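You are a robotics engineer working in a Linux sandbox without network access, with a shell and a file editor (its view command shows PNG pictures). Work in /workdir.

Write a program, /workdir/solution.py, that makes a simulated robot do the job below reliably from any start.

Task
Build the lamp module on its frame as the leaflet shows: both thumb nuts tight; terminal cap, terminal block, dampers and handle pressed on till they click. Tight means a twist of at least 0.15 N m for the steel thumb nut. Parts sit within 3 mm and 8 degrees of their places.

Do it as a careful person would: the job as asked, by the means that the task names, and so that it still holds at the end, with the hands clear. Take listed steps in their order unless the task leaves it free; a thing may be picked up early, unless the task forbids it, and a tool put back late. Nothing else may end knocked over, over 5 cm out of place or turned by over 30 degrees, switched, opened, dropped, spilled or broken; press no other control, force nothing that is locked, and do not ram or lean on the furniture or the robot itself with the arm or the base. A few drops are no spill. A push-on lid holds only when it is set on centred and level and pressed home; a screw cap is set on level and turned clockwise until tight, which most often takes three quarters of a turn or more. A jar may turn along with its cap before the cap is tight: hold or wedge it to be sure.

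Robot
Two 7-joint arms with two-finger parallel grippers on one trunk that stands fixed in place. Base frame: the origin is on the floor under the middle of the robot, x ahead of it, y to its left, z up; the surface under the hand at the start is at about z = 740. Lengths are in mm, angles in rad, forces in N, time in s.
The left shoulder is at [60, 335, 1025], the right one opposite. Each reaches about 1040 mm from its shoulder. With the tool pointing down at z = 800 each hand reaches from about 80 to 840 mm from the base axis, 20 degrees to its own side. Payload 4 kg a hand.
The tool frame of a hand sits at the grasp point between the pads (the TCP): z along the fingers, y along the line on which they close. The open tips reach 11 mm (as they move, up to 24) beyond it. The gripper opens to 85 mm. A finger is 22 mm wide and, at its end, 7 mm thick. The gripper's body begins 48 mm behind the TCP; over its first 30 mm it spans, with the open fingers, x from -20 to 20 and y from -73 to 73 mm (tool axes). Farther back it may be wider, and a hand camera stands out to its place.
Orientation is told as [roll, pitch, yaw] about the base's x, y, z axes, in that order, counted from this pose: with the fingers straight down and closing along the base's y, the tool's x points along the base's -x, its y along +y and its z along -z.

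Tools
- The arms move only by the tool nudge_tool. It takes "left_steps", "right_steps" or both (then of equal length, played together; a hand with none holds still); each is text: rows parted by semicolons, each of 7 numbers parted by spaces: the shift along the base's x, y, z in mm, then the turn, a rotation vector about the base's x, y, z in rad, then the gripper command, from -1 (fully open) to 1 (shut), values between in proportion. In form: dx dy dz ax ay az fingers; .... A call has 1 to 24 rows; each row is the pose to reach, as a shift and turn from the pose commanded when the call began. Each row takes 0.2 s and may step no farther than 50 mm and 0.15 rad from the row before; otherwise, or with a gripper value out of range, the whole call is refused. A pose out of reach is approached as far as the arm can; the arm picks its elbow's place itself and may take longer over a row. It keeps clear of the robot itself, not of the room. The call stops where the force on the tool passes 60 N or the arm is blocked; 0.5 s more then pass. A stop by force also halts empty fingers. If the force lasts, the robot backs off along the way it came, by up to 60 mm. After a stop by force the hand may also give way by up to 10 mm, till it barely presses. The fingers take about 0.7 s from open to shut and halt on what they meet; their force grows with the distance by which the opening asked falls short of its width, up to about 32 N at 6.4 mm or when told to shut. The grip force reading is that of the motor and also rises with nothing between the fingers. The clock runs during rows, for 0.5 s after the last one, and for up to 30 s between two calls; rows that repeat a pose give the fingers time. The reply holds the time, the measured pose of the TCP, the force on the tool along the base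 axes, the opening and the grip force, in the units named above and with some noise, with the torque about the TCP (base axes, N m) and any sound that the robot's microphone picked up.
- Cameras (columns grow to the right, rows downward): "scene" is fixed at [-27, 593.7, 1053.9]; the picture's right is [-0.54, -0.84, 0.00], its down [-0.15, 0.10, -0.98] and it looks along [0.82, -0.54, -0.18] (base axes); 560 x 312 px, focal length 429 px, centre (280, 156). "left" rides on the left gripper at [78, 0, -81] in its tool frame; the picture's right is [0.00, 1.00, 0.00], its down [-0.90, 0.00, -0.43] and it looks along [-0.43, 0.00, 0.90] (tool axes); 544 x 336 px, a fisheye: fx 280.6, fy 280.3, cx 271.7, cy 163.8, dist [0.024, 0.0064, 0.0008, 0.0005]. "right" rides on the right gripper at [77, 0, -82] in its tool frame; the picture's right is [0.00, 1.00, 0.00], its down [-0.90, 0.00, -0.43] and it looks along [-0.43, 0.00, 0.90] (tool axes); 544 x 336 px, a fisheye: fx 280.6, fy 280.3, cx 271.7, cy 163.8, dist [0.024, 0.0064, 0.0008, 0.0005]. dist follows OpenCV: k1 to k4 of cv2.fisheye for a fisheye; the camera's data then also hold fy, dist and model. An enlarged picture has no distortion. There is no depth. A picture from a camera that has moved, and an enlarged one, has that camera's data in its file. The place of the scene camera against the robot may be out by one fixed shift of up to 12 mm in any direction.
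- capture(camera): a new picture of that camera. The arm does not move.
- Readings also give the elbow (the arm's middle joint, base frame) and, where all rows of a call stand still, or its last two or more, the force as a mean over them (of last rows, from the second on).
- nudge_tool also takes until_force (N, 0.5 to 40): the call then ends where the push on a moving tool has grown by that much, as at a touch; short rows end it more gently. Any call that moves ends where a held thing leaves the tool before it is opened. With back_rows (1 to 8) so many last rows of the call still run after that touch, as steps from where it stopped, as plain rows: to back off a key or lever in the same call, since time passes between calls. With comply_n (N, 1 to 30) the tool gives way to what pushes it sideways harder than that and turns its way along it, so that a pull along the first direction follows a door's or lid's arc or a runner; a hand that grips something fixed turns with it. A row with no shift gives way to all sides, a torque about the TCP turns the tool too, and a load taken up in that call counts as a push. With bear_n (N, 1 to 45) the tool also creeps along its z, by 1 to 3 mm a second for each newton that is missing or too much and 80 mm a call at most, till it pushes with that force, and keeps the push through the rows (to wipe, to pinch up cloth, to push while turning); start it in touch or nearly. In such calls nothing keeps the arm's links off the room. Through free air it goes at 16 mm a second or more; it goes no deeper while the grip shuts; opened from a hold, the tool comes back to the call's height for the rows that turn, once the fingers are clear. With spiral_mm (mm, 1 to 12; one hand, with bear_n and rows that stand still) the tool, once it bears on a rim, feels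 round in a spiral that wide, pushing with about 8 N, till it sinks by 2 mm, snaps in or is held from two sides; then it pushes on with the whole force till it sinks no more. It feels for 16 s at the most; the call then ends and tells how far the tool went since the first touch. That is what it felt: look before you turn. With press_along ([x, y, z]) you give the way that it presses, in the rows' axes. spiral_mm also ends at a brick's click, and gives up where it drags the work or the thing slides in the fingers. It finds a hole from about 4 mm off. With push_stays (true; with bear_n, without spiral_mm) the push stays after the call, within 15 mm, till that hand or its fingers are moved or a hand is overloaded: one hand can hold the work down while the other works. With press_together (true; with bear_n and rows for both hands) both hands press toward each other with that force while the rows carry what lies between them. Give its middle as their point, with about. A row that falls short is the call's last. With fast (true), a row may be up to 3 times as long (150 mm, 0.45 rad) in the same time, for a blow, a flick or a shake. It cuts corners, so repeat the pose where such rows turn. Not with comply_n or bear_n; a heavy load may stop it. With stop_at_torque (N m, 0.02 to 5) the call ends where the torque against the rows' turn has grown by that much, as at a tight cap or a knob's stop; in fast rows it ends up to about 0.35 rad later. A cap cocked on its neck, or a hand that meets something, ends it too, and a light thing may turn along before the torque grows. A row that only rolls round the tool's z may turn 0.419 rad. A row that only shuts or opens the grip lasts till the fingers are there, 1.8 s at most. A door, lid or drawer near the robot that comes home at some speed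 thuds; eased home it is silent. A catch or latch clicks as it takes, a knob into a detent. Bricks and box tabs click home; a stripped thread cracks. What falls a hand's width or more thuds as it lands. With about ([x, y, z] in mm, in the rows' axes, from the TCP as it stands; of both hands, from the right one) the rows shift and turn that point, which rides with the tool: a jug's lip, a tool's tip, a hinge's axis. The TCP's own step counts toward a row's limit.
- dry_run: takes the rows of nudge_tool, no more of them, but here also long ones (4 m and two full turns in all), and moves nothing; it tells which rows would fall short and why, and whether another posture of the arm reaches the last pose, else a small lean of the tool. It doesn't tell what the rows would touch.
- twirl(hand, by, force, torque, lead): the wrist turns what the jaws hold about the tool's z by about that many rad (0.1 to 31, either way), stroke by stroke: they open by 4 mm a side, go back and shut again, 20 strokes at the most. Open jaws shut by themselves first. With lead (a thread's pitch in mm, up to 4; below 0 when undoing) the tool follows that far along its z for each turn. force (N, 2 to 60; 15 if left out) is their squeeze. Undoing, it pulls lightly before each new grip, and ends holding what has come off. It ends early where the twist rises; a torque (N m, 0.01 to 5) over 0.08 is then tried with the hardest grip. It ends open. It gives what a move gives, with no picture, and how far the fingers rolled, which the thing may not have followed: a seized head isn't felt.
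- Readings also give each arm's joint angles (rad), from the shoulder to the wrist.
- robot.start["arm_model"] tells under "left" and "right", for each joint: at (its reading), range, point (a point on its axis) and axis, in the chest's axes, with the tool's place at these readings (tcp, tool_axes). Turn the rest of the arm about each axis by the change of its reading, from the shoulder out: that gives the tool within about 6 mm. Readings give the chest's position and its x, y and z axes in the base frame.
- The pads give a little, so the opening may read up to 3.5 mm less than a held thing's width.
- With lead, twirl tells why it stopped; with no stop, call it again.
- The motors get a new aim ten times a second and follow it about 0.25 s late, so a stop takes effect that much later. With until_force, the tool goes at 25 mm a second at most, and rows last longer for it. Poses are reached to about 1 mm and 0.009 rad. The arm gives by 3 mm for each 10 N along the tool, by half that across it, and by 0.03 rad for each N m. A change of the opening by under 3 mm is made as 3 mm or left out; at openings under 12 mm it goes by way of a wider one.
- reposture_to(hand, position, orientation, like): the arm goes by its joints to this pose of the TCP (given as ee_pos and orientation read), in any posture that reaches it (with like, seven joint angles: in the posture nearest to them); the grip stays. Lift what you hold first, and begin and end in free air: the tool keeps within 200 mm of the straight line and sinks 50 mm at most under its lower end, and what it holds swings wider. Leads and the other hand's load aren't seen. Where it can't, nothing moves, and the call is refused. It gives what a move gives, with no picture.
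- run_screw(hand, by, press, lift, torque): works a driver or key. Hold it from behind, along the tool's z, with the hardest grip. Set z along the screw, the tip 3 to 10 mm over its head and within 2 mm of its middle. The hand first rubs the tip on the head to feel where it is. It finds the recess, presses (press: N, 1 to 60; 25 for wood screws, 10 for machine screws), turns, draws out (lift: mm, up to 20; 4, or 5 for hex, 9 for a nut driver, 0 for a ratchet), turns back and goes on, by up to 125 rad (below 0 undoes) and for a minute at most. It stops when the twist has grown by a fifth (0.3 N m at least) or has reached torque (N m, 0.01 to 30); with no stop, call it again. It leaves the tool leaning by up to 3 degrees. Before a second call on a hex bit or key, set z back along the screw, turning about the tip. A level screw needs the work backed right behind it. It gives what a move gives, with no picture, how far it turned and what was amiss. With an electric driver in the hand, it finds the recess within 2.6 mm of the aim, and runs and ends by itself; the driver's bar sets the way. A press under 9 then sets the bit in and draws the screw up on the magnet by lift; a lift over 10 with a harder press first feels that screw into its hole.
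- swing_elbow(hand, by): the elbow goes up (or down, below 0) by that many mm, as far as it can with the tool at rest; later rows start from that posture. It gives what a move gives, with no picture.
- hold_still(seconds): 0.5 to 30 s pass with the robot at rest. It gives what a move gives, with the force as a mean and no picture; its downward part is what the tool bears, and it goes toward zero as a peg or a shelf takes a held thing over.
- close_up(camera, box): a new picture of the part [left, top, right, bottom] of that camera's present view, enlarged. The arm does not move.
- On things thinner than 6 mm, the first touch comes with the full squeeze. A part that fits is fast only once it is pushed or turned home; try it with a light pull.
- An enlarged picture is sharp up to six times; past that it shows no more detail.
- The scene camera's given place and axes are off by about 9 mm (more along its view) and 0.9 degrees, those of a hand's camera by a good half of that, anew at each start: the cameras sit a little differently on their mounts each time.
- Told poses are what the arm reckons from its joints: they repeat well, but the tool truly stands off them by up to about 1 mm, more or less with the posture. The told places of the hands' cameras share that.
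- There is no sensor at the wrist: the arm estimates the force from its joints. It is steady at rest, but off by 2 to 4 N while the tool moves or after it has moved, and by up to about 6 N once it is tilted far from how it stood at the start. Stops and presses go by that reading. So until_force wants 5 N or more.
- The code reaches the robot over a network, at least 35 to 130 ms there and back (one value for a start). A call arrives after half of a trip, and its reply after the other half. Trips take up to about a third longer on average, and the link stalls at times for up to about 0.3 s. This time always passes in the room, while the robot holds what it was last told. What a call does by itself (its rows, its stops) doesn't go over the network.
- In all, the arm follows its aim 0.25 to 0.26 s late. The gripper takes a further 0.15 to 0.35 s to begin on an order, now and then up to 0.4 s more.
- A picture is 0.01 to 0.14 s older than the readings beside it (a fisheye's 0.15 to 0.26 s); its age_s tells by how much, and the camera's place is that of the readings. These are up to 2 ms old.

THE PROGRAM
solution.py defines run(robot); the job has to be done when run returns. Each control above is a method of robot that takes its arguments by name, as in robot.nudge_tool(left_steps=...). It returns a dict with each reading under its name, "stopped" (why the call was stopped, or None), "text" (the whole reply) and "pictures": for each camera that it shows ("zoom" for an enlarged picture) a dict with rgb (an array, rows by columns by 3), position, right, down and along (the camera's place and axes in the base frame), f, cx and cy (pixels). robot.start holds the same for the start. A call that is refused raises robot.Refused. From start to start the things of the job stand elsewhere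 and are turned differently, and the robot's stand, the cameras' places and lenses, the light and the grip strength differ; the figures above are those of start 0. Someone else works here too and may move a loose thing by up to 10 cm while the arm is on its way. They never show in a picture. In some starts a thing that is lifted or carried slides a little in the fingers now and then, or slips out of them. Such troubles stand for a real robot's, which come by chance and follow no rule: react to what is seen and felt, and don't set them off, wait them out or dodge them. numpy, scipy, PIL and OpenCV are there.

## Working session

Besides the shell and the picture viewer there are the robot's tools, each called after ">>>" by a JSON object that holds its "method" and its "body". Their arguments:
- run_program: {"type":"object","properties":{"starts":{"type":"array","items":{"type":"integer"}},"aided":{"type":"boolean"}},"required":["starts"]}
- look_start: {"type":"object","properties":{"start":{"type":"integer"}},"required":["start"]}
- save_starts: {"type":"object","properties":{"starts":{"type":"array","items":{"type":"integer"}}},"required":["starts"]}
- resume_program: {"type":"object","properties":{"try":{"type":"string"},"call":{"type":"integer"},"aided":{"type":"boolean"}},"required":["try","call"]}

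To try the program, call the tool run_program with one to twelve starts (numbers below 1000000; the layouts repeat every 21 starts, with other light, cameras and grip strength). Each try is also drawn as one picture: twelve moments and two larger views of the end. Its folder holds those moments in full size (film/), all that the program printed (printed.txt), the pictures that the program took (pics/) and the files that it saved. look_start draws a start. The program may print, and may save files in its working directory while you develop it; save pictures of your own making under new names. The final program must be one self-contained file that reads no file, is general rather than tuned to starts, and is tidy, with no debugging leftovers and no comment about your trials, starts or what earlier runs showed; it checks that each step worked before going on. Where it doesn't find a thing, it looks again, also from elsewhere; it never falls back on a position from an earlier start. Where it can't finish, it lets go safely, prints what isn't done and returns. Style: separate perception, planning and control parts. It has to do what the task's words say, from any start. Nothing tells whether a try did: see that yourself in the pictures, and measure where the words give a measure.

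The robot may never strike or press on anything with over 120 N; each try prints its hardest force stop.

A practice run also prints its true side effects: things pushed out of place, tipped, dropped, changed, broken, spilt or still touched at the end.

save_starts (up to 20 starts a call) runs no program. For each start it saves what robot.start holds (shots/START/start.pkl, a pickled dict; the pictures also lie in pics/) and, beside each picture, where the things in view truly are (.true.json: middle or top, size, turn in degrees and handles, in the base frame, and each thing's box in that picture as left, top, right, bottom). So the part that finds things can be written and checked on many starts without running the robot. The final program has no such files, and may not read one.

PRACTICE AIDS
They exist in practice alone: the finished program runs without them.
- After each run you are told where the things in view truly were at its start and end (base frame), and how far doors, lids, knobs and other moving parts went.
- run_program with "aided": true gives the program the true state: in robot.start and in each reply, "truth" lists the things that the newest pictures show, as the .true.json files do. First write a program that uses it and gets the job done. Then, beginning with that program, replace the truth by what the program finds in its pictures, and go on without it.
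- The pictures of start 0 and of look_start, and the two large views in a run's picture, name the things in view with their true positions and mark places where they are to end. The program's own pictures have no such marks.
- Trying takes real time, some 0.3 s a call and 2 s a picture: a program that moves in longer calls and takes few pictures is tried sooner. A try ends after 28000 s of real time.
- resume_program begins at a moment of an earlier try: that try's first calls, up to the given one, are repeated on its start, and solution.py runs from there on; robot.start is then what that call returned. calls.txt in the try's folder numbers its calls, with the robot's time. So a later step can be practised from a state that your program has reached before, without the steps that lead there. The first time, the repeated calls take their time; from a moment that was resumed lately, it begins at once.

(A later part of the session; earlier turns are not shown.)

```bash
cd /workdir; cat src/a_base.py src/b_models.py src/b_parts.py
```

```text
"""Builds the lamp module on its frame, in the order of the leaflet.

Lengths are in mm, angles in rad, forces in N.  A pose is a 4 x 4 matrix; `a_b` is the pose of b in a's axes.
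"""
import contextlib
import dataclasses
import functools
import itertools

import cv2
import numpy as np
from scipy.spatial import ConvexHull, cKDTree
from scipy.spatial.transform import Rotation


class Trouble(Exception):
    """A move or a check went wrong; the step may be tried again."""


# ======================================================================================================
# Geometry
# ======================================================================================================

UP = np.array([0.0, 0.0, 1.0])
DOWN = np.diag([-1.0, 1.0, -1.0, 1.0])      # the tool's axes at orientation zero


def pose(shift=(0, 0, 0), turn=(0, 0, 0)):
    """Pose from a shift and a rotation vector."""
    m = np.eye(4)
    m[:3, :3] = cv2.Rodrigues(np.array(turn, float))[0]
    m[:3, 3] = shift
    return m


def poses(values):
    """Poses from rows of three shifts and a rotation vector."""
    m = np.tile(np.eye(4), (len(values), 1, 1))
    m[:, :3, :3], m[:, :3, 3] = Rotation.from_rotvec(values[:, 3:]).as_matrix(), values[:, :3]
    return m


def upright(x, y, z, yaw=0.0):
    return pose((x, y, z), (0, 0, yaw))


def raised(m, height):
    return pose((0, 0, height)) @ m


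def at_least(m, height):
    return raised(m, max(height - m[2, 3], 0))


def inverse(m):
    out = np.eye(4)
    out[:3, :3] = m[:3, :3].T
    out[:3, 3] = -m[:3, :3].T @ m[:3, 3]
    return out


def apply(m, points):
    return np.asarray(points, float) @ m[:3, :3].T + m[:3, 3]


def turn_of(m):
    return Rotation.from_matrix(m[:3, :3]).as_rotvec()


def yaw_of(m):
    return np.arctan2(m[..., 1, 0] - m[..., 0, 1], m[..., 0, 0] + m[..., 1, 1])


def tilt_of(m):
    return np.arccos(np.clip(m[..., 2, 2], -1, 1))


def wrap(angle, period=2 * np.pi):
    return (angle + period / 2) % period - period / 2


def norm(v):
    return float(np.linalg.norm(v))


def grid(*ranges):
    """All combinations of values from ranges given as (half width, step)."""
    return np.array(list(itertools.product(*[np.arange(-(half // step), half // step + 0.5) * step
                                             for half, step in ranges])))


def box(x0, x1, y0, y1, z0, z1, bevel=0.0):
    """Corner points of a box whose edges are bevelled."""
    low, high = np.minimum([x0, y0, z0], [x1, y1, z1]), np.maximum([x0, y0, z0], [x1, y1, z1])
    signs = np.array(list(itertools.product((-1, 1), repeat=3)), float)
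    middle, half = (low + high) / 2, (high - low) / 2
    if not bevel:
        return middle + signs * half
    return np.vstack([middle + signs * (half - bevel * (1 - axis)) for axis in np.eye(3)])


def circle(x, y, z, radius, n=32):
    a = np.arange(n) * 2 * np.pi / n
    return np.column_stack([x + radius * np.cos(a), y + radius * np.sin(a), np.full(n, z)])


def lathe(x, y, profile, n=32):
    """Points of an upright round body; profile lists (radius, height)."""
    return np.vstack([circle(x, y, z, r, n) for r, z in profile])


def rectangle(x0, x1, y0, y1, z):
    return np.array([[x0, y0, z], [x1, y0, z], [x1, y1, z], [x0, y1, z]], float)


def panel(x0, x1, y, z0, z1):
    """An upright rectangle that faces away from the plane y = 0."""
    return np.array([[x0, y, z0], [x0, y, z1], [x1, y, z1], [x1, y, z0]], float)[::int(np.sign(y))]


class Shape:
    """A rigid thing: convex solids that show edges, flat marks on it, and solids that only hide things."""

    def __init__(self, solids=(), marks=(), hidden=(), creases=True):
        self.points = np.vstack([*solids, *marks, *hidden])
        self.bodies, self.planes, self.balls = [*solids, *hidden], [], []
        edges, first = [], 0
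        for number, points in enumerate(solids):
            edges += self._solid_edges(self._add_solid(points), first, number, creases)
            first += len(points)
        for points in marks:
            facing = np.cross(points[1] - points[0], points[2] - points[1])
            facing /= norm(facing)
            edges += [(first + i, first + (i + 1) % len(points), -1, True, facing, facing) for i in range(len(points))]
            first += len(points)
        for points in hidden:
            self._add_solid(points)
        self.start, self.end, self.owner, self.crease, self.side_a, self.side_b = map(np.array, zip(*edges))

    def _add_solid(self, points):
        hull = ConvexHull(points)
        self.planes.append(np.unique(hull.equations.round(6), axis=0))
        middle = (points.min(0) + points.max(0)) / 2
        self.balls.append((middle, np.linalg.norm(points - middle, axis=1).max()))
        return hull

    @staticmethod
    def _solid_edges(hull, first, number, creases):
        edges = []
        for face, (corners, neighbours) in enumerate(zip(hull.simplices, hull.neighbors)):
            for k, other in enumerate(neighbours):
                a, b = hull.equations[face, :3], hull.equations[other, :3]
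                if other > face and a @ b < 0.99999:
                    i, j = np.delete(corners, k)
                    edges.append((first + i, first + j, number, creases and a @ b < 0.85, a, b))
        return edges

    def hides(self, eye, points, owners=None, margin=0.0):
        """Which points lie behind or inside this shape as seen from eye (all in the shape's axes)."""
        hidden = np.zeros(len(points), bool)
        rays = eye - points
        rays /= np.linalg.norm(rays, axis=1, keepdims=True)
        for number, (planes, (middle, radius)) in enumerate(zip(self.planes, self.balls)):
            near = ~hidden & (np.linalg.norm(np.cross(middle - points, rays), axis=1) < radius + margin)
            if owners is not None:
                near &= owners != number
            if not near.any():
                continue
            height = points[near] @ planes[:, :3].T + planes[:, 3] - margin
            rate = rays[near] @ planes[:, :3].T
            crossing = -height / np.where(np.abs(rate) < 1e-9, 1e-9, rate)
            enter = np.where(rate <= -1e-9, crossing, -np.inf).max(1)
            leave = np.where(rate > -1e-9, crossing, np.inf).min(1)
            hidden[near] = leave > np.maximum(enter, 0.15 + 3 * margin)
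        return hidden

    def edge_samples(self, eye, spacing):
        """Samples on the edges that eye can see: (edge numbers, fractions along them)."""
        a, b = self.points[self.start], self.points[self.end]
        sight = eye - a
        sight /= np.linalg.norm(sight, axis=1, keepdims=True)
        front_a, front_b = (sight * self.side_a).sum(1), (sight * self.side_b).sum(1)
        shown = (front_a * front_b < 0) | (self.crease & (np.minimum(front_a, front_b) > 0.12))
        reach = np.cumsum(np.linalg.norm(b - a, axis=1) * shown)
        along = np.arange(spacing / 2, reach[-1], spacing)
        edges = np.searchsorted(reach, along)
        fractions = 1 - (reach[edges] - along) / np.linalg.norm(b - a, axis=1)[edges]
        seen = ~self.hides(eye, self.at(edges, fractions), self.owner[edges])
        return edges[seen], fractions[seen]

    def at(self, edges, fractions):
        a, b = self.points[self.start[edges]], self.points[self.end[edges]]
        return a + (b - a) * fractions[:, None]


# ======================================================================================================
# What the things look like.  Each has its origin under its middle; the frame has it under the lamp's place.
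# ======================================================================================================

BOTH = (-1, 1)
TABLE = 740.0
FLOOR = 6.0
LABEL = (-54, 0, FLOOR)
STUDS = [(-38, 0), (38, 0)]


def slot_guides(x, y, half_long, half_short, top, along_x):
    boxes = []
    for s in BOTH:
        walls = [(s * half_long, s * (half_long + 2.5), -half_short - 2.5, half_short + 2.5)]
        walls += [(s * (half_long - 3.8), s * half_long, q * half_short, q * (half_short + 2.5)) for q in BOTH]
        for u0, u1, v0, v1 in walls:
            if not along_x:
                u0, u1, v0, v1 = v0, v1, u0, u1
            boxes.append(box(x + u0, x + u1, y + v0, y + v1, FLOOR, top, 0.6))
    return boxes


def corner_guides(half, arm, top):
    return [wall for s in BOTH for q in BOTH
            for wall in (box(s * half, s * (half + 2.5), q * (half - arm), q * (half + 2.5), FLOOR, top, 0.6),
                         box(s * (half - arm), s * half, q * half, q * (half + 2.5), FLOOR, top, 0.6))]


def frame_shape():
    solids = [box(-84, 91, -45, 45, 0, FLOOR - 0.05, 0.8)]
    solids += [box(-84, 91, s * 42.5, s * 45, FLOOR, 10, 0.6) for s in BOTH]
    solids += [box(x, x + 2.5, -42.5, 42.5, FLOOR, 10, 0.6) for x in (-84, 88.5)]
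    for x, y in STUDS:
        solids += [lathe(x, y, [(4.45, FLOOR), (4.45, 25.1)], 20), lathe(x, y, [(2.5, 25.1), (2.5, 36.5), (1.5, 38)], 20)]
    solids += [lathe(x, s * y, [(2.97, FLOOR), (2.97, 14.6), (2, 16)], 20) for x, y in ((-70, 16), (-54, 31)) for s in BOTH]
    solids += corner_guides(16.6, 4.5, 10) + corner_guides(26.6, 5.5, 26)
    solids += [box(s * 20.2, s * 26.6, q * 20.2, q * 26.6, FLOOR, 20, 0.6) for s in BOTH for q in BOTH]
    solids += slot_guides(0, 35.5, 20.6, 3.1, 17, True) + slot_guides(0, -35.5, 20.6, 3.1, 17, True)
    solids += slot_guides(56, 0, 22.6, 6.1, 16, False) + slot_guides(76, 20, 12.6, 8.1, 13, False)
    solids += slot_guides(76, -20, 11.6, 3.1, 16, False)
    marks = [circle(x, s * 35, FLOOR + 0.15, 2.94, 20) for x in (-75, 40) for s in BOTH]
    marks += [rectangle(-61.1, -46.9, -3.55, 3.55, FLOOR + 0.05), circle(0, 0, FLOOR + 0.05, 13.93)]
    return Shape(solids, marks)


def holder_shape():
    slots = [(-55, 20.6, 3.1), (-20, 20.6, 3.1), (18, 22.6, 6.1), (55, 11.6, 3.1)]
    guides = [wall for x, half_long, half_short in slots for wall in slot_guides(x, 0, half_long + 0.5, half_short + 0.5, 17.5, False)]
    return Shape([box(-72, 72, -35, 35, 0, 7.5, 0.8)], hidden=guides, creases=False)


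def plug_shape(radius, groove, bore):
    """A round push-on part with a groove at that height and a hole in its underside."""
    return Shape([lathe(0, 0, [(radius, 0), (radius, groove)]), lathe(0, 0, [(radius, groove + 0.2), (radius, 15.2), (radius - 0.8, 16)])],
                 [circle(0, 0, 0, bore, 20)[::-1]], creases=False)


FRAME_SHAPE = frame_shape()
HOLDER_SHAPE = holder_shape()
DOME = [(22.4 * np.cos(a), 6.1 + 28.2 * np.sin(a)) for a in np.linspace(0.02, 1.16, 14)]
GLASS_SHAPE = Shape([box(-16, 16, -16, 16, 0, 10, 1.0)],
              [circle(0, 0, 10.1, 12.75), rectangle(-15.1, 15.1, -15.1, 15.1, 10.01)], creases=False)
LAMP_SHAPE = Shape([box(-26, 26, -26, 26, 0, 6.4, 0.85), lathe(0, 0, DOME), lathe(0, 0, [(9, 31), (9, 47.1), (8.45, 47.7)]),
              lathe(0, 0, [(2.32, 47.7), (2.32, 54.7), (1.25, 56)], 16)], creases=False)
SCREEN_SHAPE = Shape([box(-20, 20, -2.5, 2.5, 0, 28, 0.87)]
                     + [box(x - 0.53, x + 0.53, -3.5, 3.5, 4.2, 23.8) for x in (np.arange(12) - 5.5) * 2.583],
                     [panel(-16, 16, s * 2.52, 4, 24) for s in BOTH])
PLATE_SHAPE = Shape([box(-46, 46, -28.9, 28.9, 0, 3, 0.3)] + [box(-17.4, 17.4, s * 26.8, s * 29, 3, 14, 0.3) for s in BOTH],
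              [circle(0, 0, 3, 23.67), circle(-38, 0, 3, 3.13, 20), circle(38, 0, 3, 3.13, 20)], creases=False)
NUT_SHAPE = Shape([lathe(0, 0, [(7.5, 0), (7.5, 2.65)]), lathe(0, 0, [(5.47, 2.65), (5.47, 20.2)]),
             lathe(0, 0, [(11.28, 20.2), (11.28, 30)])], [circle(0, 0, 30, 2.69, 20), circle(0, 0, 0, 2.69, 20)[::-1]])
CAP_SHAPE = plug_shape(7.96, 9.6, 2.9)
DUCT_SHAPE = Shape([box(-22, 22, -5.5, 5.5, 0, 32, 0.85)], [panel(-15.9, 15.9, s * 5.9, 13, 25.5) for s in BOTH], creases=False)
BLOCK_SHAPE = Shape([box(-7.5, 7.5, -12, 12, 0, 24, 0.65)],
              [circle(0, s * 6.1, 24.05, r, 20) for s in BOTH for r in (2.2, 3.43)], creases=False)
CARD_SHAPE = Shape([box(-11, 11, -2.5, 2.5, 0, 28, 0.85), box(-4.4, 4.4, -3.2, 3.2, 14.1, 21.9)],
                   [panel(x - 1, x + 1, s * 2.55, 1.5, 8.6) for x in (-4.5, -1.5, 1.5, 4.5) for s in BOTH], creases=False)
DAMPER_SHAPE = plug_shape(7.47, 11.8, 3.35)
HANDLE_SHAPE = Shape([lathe(0, s * 16, [(5.96, 0), (5.96, 30.5)]) for s in BOTH] + [box(-6, 6, -22.95, 22.95, 28, 39.1, 2.55)],
                     [circle(0, s * 16, 0, 3.2, 20)[::-1] for s in BOTH], creases=False)


def tip_depth(gap):
    """How far the finger tips stand beyond the TCP at this opening."""
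    return np.sqrt(57 ** 2 - (gap / 2 - 6) ** 2) - 32.5


def finger_solids(gap, s, corner=4.7):
    """Pad (with corners of that radius), the rib behind it, knuckle and links of one finger, in tool axes."""
    y, tip = gap / 2, tip_depth(gap)
    outline = [(q * (11 - corner * (1 - np.cos(a))), corner * (1 - np.sin(a))) for q in BOTH for a in np.linspace(0, np.pi / 2, 5)]
    pad = [(x, s * (y + out), tip - up) for x, up in outline + [(-11, 37.4), (11, 37.4)] for out in (0, 6.6)]
    rib = [(q * 7.5, s * (y + out), tip - up) for q in BOTH
           for out, up in ((6.6, 7.1), (10.85, 7.1), (13.25, 10.7), (13.25, 36), (6.6, 36))]
    knuckle = [(q * 14, s * (y + out), tip - up) for q in BOTH
               for out, up in ((1, 38), (14, 36.5), (28, 41), (32, 47), (1, 52), (32, 52))]
    links = [(q * 14, s * (y + out), tip - 52) for q in BOTH for out in (1, 32)]
    links += [(q * 20, s * (y + out), tip - 62) for q in BOTH for out in (0, 38)]
    links += [(q * 20, s * out, -85) for q in BOTH for out in (6, 72)]
    return [np.array(points) for points in (pad, rib, knuckle, links)]


HAND_BODY = [box(-20, 20, -42, 42, -48, -95), box(-42, 42, -44, 44, -92, -190),
             box(56, 102, -20, 20, -74, -122), box(-58, -28, -20, 20, -76, -138)]


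@functools.lru_cache(maxsize=64)
def _fingers_shape(gap):
    left, right = finger_solids(gap, -1), finger_solids(gap, 1)
    return Shape(left[:2] + right[:2], hidden=left[2:] + right[2:])


def fingers_shape(gap):
    return _fingers_shape(round(gap, 1))


# ======================================================================================================
# The parts and the leaflet's steps
# ======================================================================================================

@dataclasses.dataclass(frozen=True)
class Faces:
    """Two opposite faces by which a part may be gripped.  A round part has lines for faces."""
    heading: float              # the way in which the fingers close, in the part's axes
    width: float
    half_length: float
    low: float
    high: float
    floor: float = -np.inf      # the fingers stay above this height on the part
    middle: tuple = (0, 0)

    @property
    def place(self):
        """Axes in which the fingers close along y."""
        return upright(*self.middle, 0, self.heading - ALONG_Y)


@dataclasses.dataclass(frozen=True, eq=False)
class Kind:
    name: str
    shape: Shape
    colours: tuple
    ways: int                   # so many turns about its upright axis fit the seat alike
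    faces: tuple = ()
    entry: float = 0.0          # so high above its seat it first meets guides, pins or studs
    fastening: str = "loose"    # or "click", or "thread"
    sidestep: tuple = (0, 0)    # it comes down this far beside its seat, to pass its neighbours
    tips: tuple = ()            # the turns by which it may have tipped over
    bearing: int = None         # so many of its solids bear it then; the others are thin trim

    @property
    def is_round(self):
        return self.ways == ROUND

    @property
    def hold_above(self):
        """It isn't let go higher above its seat than this."""
        return min(self.entry / 2.5, 2.2) if self.fastening == "loose" else self.entry - 2.5

    @property
    def height(self):
        return self.shape.points[:, 2].max()

    @property
    def turns(self):
        return np.array([upright(0, 0, 0, k * 2 * np.pi / self.ways) for k in range(self.ways)])

    @property
    def centre(self):
        return np.array([0, 0, self.height / 2])

    def lying(self, tip):
        """Its pose when it is tipped so and lies on the plane z = 0, with its centre over the origin."""
        turned = pose(turn=tip)
        return pose(-np.append(apply(turned, self.centre)[:2], self.lowest(turned))) @ turned

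    def lowest(self, place):
        return apply(place, np.vstack(self.shape.bodies[:self.bearing]))[:, 2].min()


ROUND = 24
ALONG_X, ALONG_Y = 0.0, np.pi / 2
PALE = ("grey", "cream", "lilac")
STANDING, ABOUT_X, ABOUT_Y, OVER = (0, 0, 0), (np.pi / 2, 0, 0), (0, np.pi / 2, 0), (0, np.pi, 0)

FRAME = Kind("frame", FRAME_SHAPE, ("black",), 1,
             tuple(Faces(s * ALONG_Y, 58.2, 4, 17, 25.5, 18, (-25, 0)) for s in BOTH))
HOLDER = Kind("parts holder", HOLDER_SHAPE, PALE, 2)
GLASS = Kind("front glass", GLASS_SHAPE, PALE, 4, (Faces(ALONG_Y, 32, 15, 1, 9),), 4, tips=(ABOUT_Y, OVER))
LAMP = Kind("lamp", LAMP_SHAPE, PALE, 4, tuple(Faces(k * np.pi / 12, 18, 0, 32, 47, 33.5) for k in range(6)), 6)
SCREEN = Kind("vent screen", SCREEN_SHAPE, ("yellow",), 2,
              (Faces(ALONG_X, 40, 2, 1, 27), Faces(ALONG_Y, 6, 19, 1, 27)), 11, tips=(ABOUT_X, ABOUT_Y), bearing=1)
PLATE = Kind("clamp plate", PLATE_SHAPE, PALE, 2, (Faces(ALONG_Y, 58, 17, 0, 14),), 12.5)
NUT = Kind("thumb nut", NUT_SHAPE, PALE, ROUND, (Faces(ALONG_Y, 22.6, 0, 20, 30, 18),), 10, "thread",
           tips=((0, 1.39, 0), OVER))
CAP = Kind("terminal cap", CAP_SHAPE, ("orange",), ROUND, (Faces(ALONG_Y, 16, 0, 1, 15),), 8.5, "click", tips=(ABOUT_Y, OVER))
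DUCT = Kind("air duct", DUCT_SHAPE, ("grey",), 2,
            (Faces(ALONG_X, 44, 5, 1, 31), Faces(ALONG_Y, 11, 21, 1, 31)), 10, sidestep=(3, 0), tips=(ABOUT_X, ABOUT_Y, OVER))
BLOCK = Kind("terminal block", BLOCK_SHAPE, ("cream", "yellow"), 2,
             (Faces(ALONG_X, 15, 11, 1, 23), Faces(ALONG_Y, 24, 7, 1, 23)), 7, "click", tips=(ABOUT_X, ABOUT_Y, OVER))
CARD = Kind("hour counter card", CARD_SHAPE, ("green", "bench", "black", "yellow"), 2,
            (Faces(ALONG_X, 22, 2, 1, 27), Faces(ALONG_Y, 5.5, 10, 1, 27)), 10, tips=(ABOUT_X, ABOUT_Y, OVER), bearing=1)
DAMPER = Kind("damper", DAMPER_SHAPE, ("blue",), ROUND, (Faces(ALONG_Y, 15, 0, 1, 15),), 10, "click",
              sidestep=(-3, 0), tips=(ABOUT_Y, OVER))
HANDLE = Kind("handle", HANDLE_SHAPE, ("red",), 2,
              (Faces(ALONG_X, 12, 21, 29, 38), Faces(ALONG_Y, 46, 4, 30, 37)), 10, "click", tips=(ABOUT_X, ABOUT_Y, OVER))

# The kind of part and its seat in the frame's axes, in the leaflet's order.
STEPS = [(GLASS, upright(0, 0, FLOOR)),
         (LAMP, upright(0, 0, 20)),
         *[(SCREEN, upright(0, s * 35.5, FLOOR)) for s in BOTH],
         (PLATE, upright(0, 0, 25.7)),
         *[(NUT, upright(x, y, 28.3)) for x, y in STUDS],
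         (CAP, upright(0, 0, 68)),
         (DUCT, upright(56, 0, FLOOR, np.pi / 2)),
         (BLOCK, upright(76, 20, FLOOR)),
         (CARD, upright(76, -20, FLOOR, np.pi / 2)),
         *[(DAMPER, upright(-54, s * 31, FLOOR)) for s in BOTH],
         (HANDLE, upright(-70, 0, FLOOR))]

# Where the flat parts wait, in the holder's axes.
SLOTS = [(kind, upright(x, 0, 8, np.pi / 2)) for kind, x in ((SCREEN, -55), (SCREEN, -20), (DUCT, 18), (CARD, 55))]


@dataclasses.dataclass(eq=False)
class Thing:
    kind: Kind
    place: np.ndarray

    @property
    def points(self):
        return apply(self.place, self.kind.shape.points)

    @property
    def middle(self):
        return (self.points.min(0) + self.points.max(0)) / 2

    @property
    def solid(self):
        return self.kind.shape, self.place

    @property
    def ways(self):
        """Its poses that are alike; of a round part that lies on its side, only those with a level y axis."""
        return self.place @ self.kind.turns[::ROUND // 2 if self.kind.is_round and abs(self.place[2, 2]) < 0.9 else 1]

    def error(self, goal):
        """How far it stands beside and above a pose, and by what angle it is turned from it."""
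        offset = inverse(goal) @ self.place
        turn = tilt_of(offset) if self.kind.is_round else min(norm(turn_of(offset @ way)) for way in self.kind.turns)
        return norm(offset[:2, 3]), offset[2, 3], turn

    def has_entered(self, goal):
        """Whether it stands in the guides or on the pin of that seat."""
        beside, above, turn = self.error(goal)
        return beside < 2 and above < self.kind.entry - 2.5 and turn < 0.14

    def is_seated(self, goal):
        beside, above, turn = self.error(goal)
        return beside < 2 and above < 2.2 and turn < 0.08
```

```bash
cd /workdir; cat src/c_view.py src/d_find.py src/e_recognise.py
```

```text
# ======================================================================================================
# Perception: pictures and edge fitting
# ======================================================================================================

def told_camera(picture):
    axes = np.column_stack([picture["right"], picture["down"], picture["along"]])
    return pose(picture["position"], Rotation.from_matrix(axes).as_rotvec())


# Colours as log(R/G), log(B/G) and log brightness, each less that of the bench top.
COLOURS = {"bench": (0, 0, 0), "black": (0.32, 0.2, -0.7), "grey": (0.31, 0.19, 0.1), "cream": (0.36, 0, 0.25),
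           "lilac": (0.52, 0.5, 0.35), "blue": (-0.18, 0.74, -0.3), "red": (1.3, 0.13, -0.4),
           "orange": (1.06, -0.52, -0.3), "yellow": (0.54, -0.66, -0.3), "green": (-0.6, -0.36, -0.4)}
BENCH_TINT = (-0.31, -0.22)


class View:
    """One picture of a hand camera, with the poses that camera and tool had for it."""

    def __init__(self, picture, told_mount, mount, gap, datum=0.0):
        self.rgb = np.ascontiguousarray(picture["rgb"][:, :, :3])
        self.focal = np.array([picture["f"], picture.get("fy", picture["f"])], float)
        self.centre = np.array([picture["cx"], picture["cy"]], float) - 0.5
        self.distortion = np.array(picture["dist"], float) if picture.get("model") == "fisheye" else None
        self.tool = raised(told_camera(picture) @ inverse(told_mount), datum)
        self.camera = self.tool @ mount
        self.gap = gap
        self.tone = cv2.GaussianBlur(np.sqrt(self.rgb.astype(np.float32) + 8), (0, 0), 0.8)

    def edge_field(self):
        """Thinned edges as vectors at twice their angle, so that both signs of contrast count alike."""
        slopes = [cv2.Sobel(self.tone, cv2.CV_32F, *way, scale=1 / 8) for way in ((1, 0), (0, 1))]
        dx, dy = (2 * slope - slope.mean(2, keepdims=True) for slope in slopes)
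        power = (dx * dx + dy * dy).mean(2)
        peak = cv2.dilate(power, np.ones((3, 3), np.uint8)) + 1e-9
        weight = (power / peak) ** 2 / (peak + 0.2 ** 2)
        return np.dstack([(dx * dx - dy * dy).mean(2) * weight, 2 * (dx * dy).mean(2) * weight])

    def colours(self):
        """Each pixel's number in COLOURS; -1 on the fingers."""
        level = np.log(cv2.GaussianBlur(self.rgb.astype(np.float32), (0, 0), 1.0) + 4)
        tints = np.dstack([level[..., 0] - level[..., 1], level[..., 2] - level[..., 1], level.mean(2)])
        on_bench = np.linalg.norm(tints[..., :2] - BENCH_TINT, axis=2) < 0.2
        tints -= np.median(tints[on_bench], 0) if on_bench.mean() > 0.03 else (*BENCH_TINT, 4.7)
        numbers = np.argmin([(((tints - colour) * (1, 1, 0.35)) ** 2).sum(2) for colour in COLOURS.values()], 0)
        fingers = self.cover([apply(self.tool, body) for body in fingers_shape(self.gap).bodies], 9)
        return np.where(fingers, -1, numbers)

    def mask(self, colours):
        return np.isin(self.colours, [list(COLOURS).index(name) for name in colours])

    def blots(self, colours, opening, closing, blanked=False):
        """Outlines of what has these colours, but not that of the bench top; specks and gaps (px) are smoothed away."""
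        mask = (self.mask(colours) & (self.colours > 0) & np.logical_not(blanked)).astype(np.uint8)
        for operation, size in ((cv2.MORPH_OPEN, opening), (cv2.MORPH_CLOSE, closing)):
            mask = cv2.morphologyEx(mask, operation, np.ones((size, size), np.uint8))
        return [contour[:, 0] for contour in cv2.findContours(mask, cv2.RETR_EXTERNAL, cv2.CHAIN_APPROX_NONE)[0]]

    def outline(self, points):
        return cv2.convexHull(np.clip(self.project(points), -4000, 4000).astype(np.float32))[:, 0]

    def cover(self, bodies, margin=0):
        """The pixels that these convex bodies cover."""
        covered = np.zeros(self.rgb.shape[:2], np.uint8)
        for body in bodies:
            cv2.fillConvexPoly(covered, self.outline(body).round().astype(np.int32), 1)
        return cv2.dilate(covered, np.ones((2 * margin + 1,) * 2, np.uint8)) > 0

    def at_height(self, pixels, height):
        """The points at that height which these pixels of an enlarged picture show."""
        rays = np.column_stack([(np.atleast_2d(pixels) - self.centre) / self.focal, np.ones(len(np.atleast_2d(pixels)))])
        rays = rays @ self.camera[:3, :3].T
        return self.camera[:3, 3] + rays * (height - self.camera[2, 3]) / rays[:, 2:]

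    def pixels(self, points):
        """Picture places of points given in the camera's axes."""
        if self.distortion is None:
            return points[:, :2] / np.maximum(points[:, 2:], 1e-3) * self.focal + self.centre
        return fisheye_pixels(points, self.focal, self.centre, self.distortion)

    def project(self, points):
        return self.pixels(apply(inverse(self.camera), np.atleast_2d(points)))

    def screens(self, others):
        """All that may hide an edge, the fingers too, each with its pose in the camera's axes."""
        return [(shape, inverse(self.camera) @ place) for shape, place in [(fingers_shape(self.gap), self.tool), *others]]

    def contains(self, pixels, border=2):
        return ((pixels > border) & (pixels < np.array(self.rgb.shape[1::-1]) - 1 - border)).all(-1)


def fisheye_pixels(points, focal, centre, distortion):
    off_axis = np.maximum(np.hypot(points[:, 0], points[:, 1]), 1e-9)
    angle = np.arctan2(off_axis, points[:, 2])
    bent = angle * np.polyval([*distortion[::-1], 1.0], angle ** 2)
    return points[:, :2] * (bent / off_axis)[:, None] * focal + centre


def sample(image, pixels):
    pixels = pixels.astype(np.float32)
    return cv2.remap(image, pixels[..., 0], pixels[..., 1], cv2.INTER_LINEAR, borderMode=cv2.BORDER_REPLICATE)


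class Trace:
    """The edges of a shape laid over one view, with the picture's edge strength across each of them."""

    STEP = 0.5

    def __init__(self, view, shape, camera_shape, screens, reach_mm, spacing_px=6):
        scale = view.focal[0] / norm(apply(camera_shape, shape.points.mean(0)))
        self.view, self.shape, self.scale = view, shape, scale
        edges, fractions = shape.edge_samples(inverse(camera_shape)[:3, 3], spacing_px / scale)
        points = apply(camera_shape, shape.at(edges, fractions))
        keep = view.contains(view.pixels(points), 4) & (points[:, 2] > 20)
        for screen, camera_screen in screens:
            screen_camera = inverse(camera_screen)
            keep[keep] = ~screen.hides(screen_camera[:3, 3], apply(screen_camera, points[keep]), margin=0.4)
        self.edges, self.fractions = edges[keep], fractions[keep]
        self.points = shape.at(self.edges, self.fractions)
        self.pixels = view.pixels(points[keep])
        ahead = view.pixels(apply(camera_shape, shape.at(self.edges, self.fractions + 0.01))) - self.pixels
        tangents = ahead / np.maximum(np.linalg.norm(ahead, axis=1, keepdims=True), 1e-12)
        self.normals = tangents[:, ::-1] * [1, -1]
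        count = int(np.ceil(max(reach_mm * scale, 5) / self.STEP))
        self.offsets = np.arange(-count, count + 1) * self.STEP
        self.strength = self._strength(tangents, count) if len(self.edges) else np.zeros((0, 2 * count + 1))

    def _strength(self, tangents, count):
        across = np.arange(-count - 2, count + 3) * self.STEP
        lines = self.pixels[:, None] + self.normals[:, None] * across[:, None]
        tone = sum(sample(self.view.tone, lines + k * tangents[:, None]) for k in (-2.4, -1.2, 0, 1.2, 2.4)) / 5
        slope = (tone[:, 4:] - tone[:, :-4]) / (4 * self.STEP)
        grey = slope.mean(2)
        slope = np.sqrt(grey ** 2 + 4 * slope.var(2))
        peak = cv2.dilate(slope, np.ones((1, 7), np.uint8))
        return (slope / np.maximum(peak, 1e-6)) ** 6 * peak ** 2 / (peak ** 2 + 0.15 ** 2)

    def shift(self, camera_shape, points=None):
        """How far each sample moves across its edge when the shape takes another pose."""
        moved = self.view.pixels(apply(camera_shape, self.points if points is None else points))
        return ((moved - self.pixels) * self.normals).sum(1)

    def pull(self, shift, width):
        """Where the picture draws each sample to, and how firmly (0 to 1)."""
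        weight = self.strength * np.exp(-0.5 * ((self.offsets - shift[:, None]) / width) ** 2)
        total = weight.sum(1) + 1e-9
        return weight @ self.offsets / total, total / (total + 0.8)

    def support(self, shift, width=1.2):
        """Each sample's edge strength (0 to 1) at its place."""
        return (self.strength * np.exp(-0.5 * ((self.offsets - shift[:, None]) / width) ** 2)).max(1, initial=0)


def fit_edges(scene, spread, reach_mm, guess=None):
    """Finds the values that lay model edges best onto picture edges.

    scene(values) lists (view, shape, camera_shape, screens); the values are expected within `spread` of zero.
    Returns the values and, for each entry of the scene, the share of its edges that the picture bears out.
    """
    spread = np.array(spread, float)
    values = np.zeros(len(spread)) if guess is None else np.array(guess, float)
    while True:
        traces = [Trace(*entry, reach_mm) for entry in scene(values)]
        nudged = [scene(values + 1e-3 * step) for step in np.diag(spread)]
        slopes = [np.column_stack([trace.shift(entries[k][2]) for entries in nudged]) / 1e-3
                  for k, trace in enumerate(traces)]
        change = np.zeros(len(spread))
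        for share in (0.5, 0.5, 0.4, 0.4, 0.3, 0.3, 0.2, 0.2, 0.15, 0.15):
            normal, gradient = np.eye(len(spread)), -values / spread
            for trace, slope in zip(traces, slopes):
                width = max(share * reach_mm * trace.scale, 1.2)
                goal, firmness = trace.pull(slope @ change, width)
                weighted = slope.T * firmness / (4 * width ** 2)
                normal, gradient = normal + weighted @ slope, gradient + weighted @ goal
            change = np.linalg.solve(normal, gradient)
        values = values + change * spread
        if reach_mm <= 0.6:
            return values, [float(t.support(s @ change).sum() / max(len(s), 12)) for t, s in zip(traces, slopes)]
        reach_mm = max(reach_mm / 2, 0.6)


def match_edges(view, shape, camera_shape, changes, blur_mm, screens=()):
    """Scores many poses (camera_shape @ change) by how well the shape's edges meet edges of like direction."""
    trace = Trace(view, shape, camera_shape, screens, 0.6, 10)
    if len(trace.points) < 8:
        return np.zeros(len(changes))
    chosen = np.linspace(0, len(trace.points) - 1, min(len(trace.points), 160)).astype(int)
    points, normals = trace.points[chosen], trace.normals[chosen]
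    field = cv2.GaussianBlur(view.edge_field, (0, 0), max(blur_mm * trace.scale, 0.8))
    tried = camera_shape @ changes
    moved = points @ tried[:, :3, :3].transpose(0, 2, 1) + tried[:, None, :3, 3]
    found = sample(field, view.pixels(moved.reshape(-1, 3)).reshape(len(tried), -1, 2))
    doubled = np.column_stack([normals[:, 0] ** 2 - normals[:, 1] ** 2, 2 * normals[:, 0] * normals[:, 1]])
    return np.sqrt(np.maximum((found * doubled).sum(2), 0)).mean(1)


# ======================================================================================================
# Perception: the camera's mount, things on the bench, the part in the hand
# ======================================================================================================

def fit_mount(views, told_mount):
    """The camera's true pose in the tool, from views of the fingers.  Returns it with the edges' support."""
    camera_tool, fingers = inverse(told_mount), [fingers_shape(view.gap) for view in views]
    offsets = grid((15, 1.5), (15, 1.5), (18, 3))
    changes = inverse(camera_tool) @ poses(np.hstack([offsets, 0 * offsets])) @ camera_tool
    scores = sum(match_edges(view, shape, camera_tool, changes, 0.8) for view, shape in zip(views, fingers))

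    def placed(values):
        return pose(values[:3]) @ camera_tool @ pose(turn=values[3:])

    def scene(values):
        return [(view, shape, placed(values), ()) for view, shape in zip(views, fingers)]

    values, support = fit_edges(scene, [8, 8, 8, 0.012, 0.012, 0.012], 2.4, [*offsets[scores.argmax()], 0, 0, 0])
    return inverse(placed(values)), min(support)


def locate(views, shape, guess, spread, others=(), search=None, about=None, reach_mm=1.5, tries=1):
    """Refines a thing's pose.  Returns it with the support of its edges.

    `spread` is its doubt as three shifts and three turns in the axes `about` (the base's, at the thing, if not given);
    `search` lists such changes, of which the best `tries` are refined.
    """
    about = pose(guess[:3, 3]) if about is None else about
    screens = [view.screens(others) for view in views]

    def placed(values):
        return about @ pose(values[:3], values[3:]) @ inverse(about) @ guess

    def scene(values):
        return [(view, shape, inverse(view.camera) @ placed(values), hiding) for view, hiding in zip(views, screens)]

    starts = [None]
    if search is not None:
        changes = inverse(guess) @ about @ poses(search) @ inverse(about) @ guess
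        scores = sum(match_edges(*entry[:3], changes, 0.8, entry[3]) for entry in scene(np.zeros(6)))
        starts = search[np.argsort(-scores)[:tries]]
    values, support = max((fit_edges(scene, spread, reach_mm, start) for start in starts), key=lambda fit: sum(fit[1]))
    return placed(values), float(np.mean(support))


def plane_search(shift, turn=0.0, step=1.5, turn_step=0.05):
    """Changes of a pose that keep it on the bench."""
    x, y, yaw = grid((shift, step), (shift, step), (turn, turn_step)).T
    return np.column_stack([x, y, 0 * x, 0 * x, 0 * x, yaw])


# ======================================================================================================
# Perception: which thing stands where
# ======================================================================================================

LEAST_SCORE = 0.47      # of a sighting that counts


def patches(view, colours):
    """Convex outlines of the patches of these colours that lie wholly in view, with bench top round them."""
    for blot in view.blots(colours, 3, 5):
        if cv2.contourArea(blot) < 60 or not view.contains(blot).all():
            continue
        hull, blank = cv2.convexHull(blot), np.zeros(view.colours.shape, np.uint8)
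        rim = view.colours[cv2.polylines(blank.copy(), [hull], True, 1, 13) > cv2.fillConvexPoly(blank, hull, 1)]
        if (rim == 0).mean() > 0.35 and (rim < 0).mean() < 0.1:
            yield hull[:, 0].astype(np.float32)


def centroid(outline):
    moments = cv2.moments(outline)
    return np.array([moments["m10"], moments["m01"]]) / moments["m00"]


def lay_over(view, patch, points, place):
    """Shifts a pose level until the points' outline is centred on the patch.  Returns it with their overlap (0 to 1)."""
    outline = view.outline(apply(place, points))
    ends = view.at_height([centroid(outline), centroid(patch)], apply(place, points.mean(0))[2])
    outline = (outline + centroid(patch) - centroid(outline)).astype(np.float32)
    shared = cv2.intersectConvexConvex(outline, patch)[0]
    return pose(ends[1] - ends[0]) @ place, shared / (cv2.contourArea(outline) + cv2.contourArea(patch) - shared)


def headings(kind, tip):
    """The yaws that are tried for a part which is tipped so."""
    ways = kind.ways if tip in (STANDING, OVER) else 1
    return [0.0] if ways == ROUND else np.arange(0, 2 * np.pi / ways - 0.01, np.pi / 24)


def peaks(scores):
    """The places of the local maxima in a ring of scores, the highest first."""
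    return [k for k in np.argsort(-scores) if scores[k] >= max(scores[k - 1], scores[(k + 1) % len(scores)])]


def outline_guesses(views, kind):
    """Upright poses in which the kind's outline matches a patch of its colours, the best first."""
    points = kind.shape.points[ConvexHull(kind.shape.points).vertices]
    guesses = []
    for view in views:
        for patch in patches(view, kind.colours):
            spot = view.at_height(centroid(patch), TABLE + 8)[0]
            tried = [lay_over(view, patch, points, upright(*spot[:2], TABLE, yaw)) for yaw in headings(kind, STANDING)]
            shares = np.array([share for _, share in tried])
            guesses += [tried[k] for k in peaks(shares) if shares[k] > max(shares.max() - 0.08, 0.55)]
    return sorted(guesses, key=lambda guess: -guess[1])


def alike(kind, a, b, within):
    """Whether two poses of a part are about the same."""
    return norm(a[:3, 3] - b[:3, 3]) < within and min(norm(turn_of(inverse(a) @ b @ way)) for way in kind.turns) < 0.3


def best_views(views, thing, count=2):
    """The views that show the thing whole, and most nearly from above."""
    def rating(view):
        pixels = view.project(thing.points)
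        shown = view.contains(pixels)
        columns, rows = pixels[shown].astype(int).T
        return (view.colours[rows, columns] >= 0).sum() / len(pixels) - norm((view.camera[:2, 3] - thing.place[:2, 3])) / 1500

    ranked = sorted(views, key=rating, reverse=True)
    return ranked[:1] + [view for view in ranked[1:count] if rating(view) > 0.75]


def colour_share(view, thing):
    """How much of what the thing covers in the view has its colours."""
    covered = view.cover([apply(thing.place, body) for body in thing.kind.shape.bodies]) & (view.colours >= 0)
    return (view.mask(thing.kind.colours) & covered).sum() / max(covered.sum(), 1)


def examine(views, kind, place, doubt, others=()):
    """Fits a guessed pose that may be off by `doubt`.  Returns how well edges and colours bear it out, and the thing."""
    near = best_views(views, Thing(kind, place))
    turn = 0.0 if kind.is_round else doubt / 45
    place, support = locate(near, kind.shape, place, [doubt, doubt, 1, 0.003, 0.003, turn + 1e-4], others,
                            search=plane_search(doubt, turn), reach_mm=2.4 if doubt > 2 else 1.2)
    score = support * min(colour_share(near[0], Thing(kind, place)) / 0.25, 1)
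    if kind is FRAME and near[0].mask(["yellow"])[near[0].cover([apply(place, circle(*LABEL, 6))])].any():
        score += 0.2
    return score, Thing(kind, place)


def sightings(views, kind, most=10):
    """Things of this kind that stand on the bench top, as (score, thing)."""
    tried = []
    for place, overlap in outline_guesses(views, kind):
        if len(tried) < most and not any(alike(kind, place, earlier, 6) for earlier, _ in tried):
            tried.append((place, overlap))
    return [(score * overlap, thing) for place, overlap in tried for score, thing in [examine(views, kind, place, 4.5)]]


def slot_sightings(views, holder, kinds):
    """The parts in the holder's slots, as (score, thing).  Turns the holder's record the way round that suits them best."""
    ways = [(place, [examine(views, kind, place @ slot, 1.0, [(HOLDER_SHAPE, place)]) for kind, slot in SLOTS if kind in kinds])
            for place in holder.place @ HOLDER.turns]
    holder.place, found = max(ways, key=lambda way: sum(max(score - 0.4, 0) for score, _ in way[1]))
    return found


def overlaps(a, b, margin=2):
    """Whether the middle of one thing lies over the other."""
    return any(cv2.pointPolygonTest(cv2.convexHull(p.points[:, :2].astype(np.float32)), tuple(q.middle[:2]), True) > -margin
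               for p, q in ((a, b), (b, a)))


def choose(found, kinds, taken=()):
    """The best sightings that don't overlap, at most as many of each kind as `kinds` lists."""
    chosen = []
    for score, thing in sorted(found, key=lambda sighting: -sighting[0]):
        wanted = kinds.count(thing.kind) > [other.kind for other in chosen].count(thing.kind)
        if score > LEAST_SCORE and wanted and not any(overlaps(thing, other) for other in [*taken, *chosen]):
            chosen.append(thing)
    return chosen


def find_backdrop(views, things):
    """Wedges that stand for the leaflet and whatever else big rises behind the work, or None."""
    spots = [np.empty((0, 3))]
    for view in views:
        for blot in view.blots(COLOURS, 5, 1, view.cover([thing.points for thing in things], 9)):
            points = view.at_height(blot, TABLE)
            if cv2.contourArea(blot) > 4000 and points[:, 0].min() > 750:
                spots.append(points)
    spots = np.vstack(spots)
    feet = [(spots[np.abs(spots[:, 1] - y) < 20, 0].min(), y) for y in np.unique((spots[:, 1] / 20).round()) * 20]
    wedges = [np.array([(x + back, y + 10 * s, TABLE + up) for s in BOTH for back, up in ((0, 0), (90, 230), (200, 230), (200, 0))])
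              for x, y in feet]
    return Shape(wedges) if wedges else None


class Bench:
    """What is known of the bench: the frame, what is built on it, and what stands round it."""

    def __init__(self):
        self.frame = self.holder = self.backdrop = None
        self.loose = []
        self.leads = []         # parts whose pose is in doubt, the latest first
        self.built = []         # kinds with their poses in the frame's axes

    def stands(self):
        return [thing for thing in (self.frame, self.holder) if thing]

    def mounted(self):
        return [Thing(kind, self.frame.place @ seat) for kind, seat in self.built]

    def things(self):
        return self.stands() + self.mounted() + self.loose

    def solids(self, spot, without=None, reach=230):
        """All that stands within reach of a spot, as shapes with their poses."""
        near = [thing.solid for thing in self.things() if thing is not without and norm(thing.middle[:2] - spot[:2]) < reach]
        return near + ([(self.backdrop, np.eye(4))] if self.backdrop else [])

    def place_frame(self, place):
        """Records a new pose of the frame, and so of what lies on it."""
        self.frame = self.frame or Thing(FRAME, place)
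        for thing in self.loose:
            if overlaps(thing, self.frame):
                thing.place = place @ inverse(self.frame.place) @ thing.place
        self.frame.place = place

    def doubt(self, thing):
        """Takes a part off the record and keeps its pose as a lead."""
        self.loose = [other for other in self.loose if other is not thing]
        self.leads = [thing] + [other for other in self.leads if other is not thing]

    def missing(self, kinds):
        missing = list(kinds)
        for thing in self.loose:
            missing.remove(thing.kind)
        return missing

    def recognise(self, views, kinds, wary):
        """Brings the record up to date.  When wary, parts that show where none was recorded count only as leads."""
        frames = sightings(views, FRAME)
        if self.frame:
            frames = [(score + 0.1 * np.cos(yaw_of(thing.place) - yaw_of(self.frame.place)), thing) for score, thing in frames]
        stands = {thing.kind: thing for thing in choose(frames + sightings(views, HOLDER), [FRAME, HOLDER])}
        if FRAME in stands:
            self.place_frame(stands[FRAME].place)
        self.holder = stands.get(HOLDER, self.holder)
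        checks = [examine(views, thing.kind, thing.place, 1.5, self.solids(thing.middle, thing, 130)) for thing in self.loose]
        for thing, (score, _) in zip(self.loose, checks):
            if score < LEAST_SCORE:
                self.doubt(thing)
        seen = choose(slot_sightings(views, self.holder, kinds), self.missing(kinds), self.loose) if self.holder else []
        missing = self.missing(kinds)
        for thing in seen:
            missing.remove(thing.kind)
        seen += choose([found for kind in set(missing) for found in sightings(views, kind)], missing, self.stands() + self.loose)
        if wary:
            self.leads = seen + self.leads
        else:
            self.loose += seen
        self.backdrop = find_backdrop(views, self.things() + seen)
```

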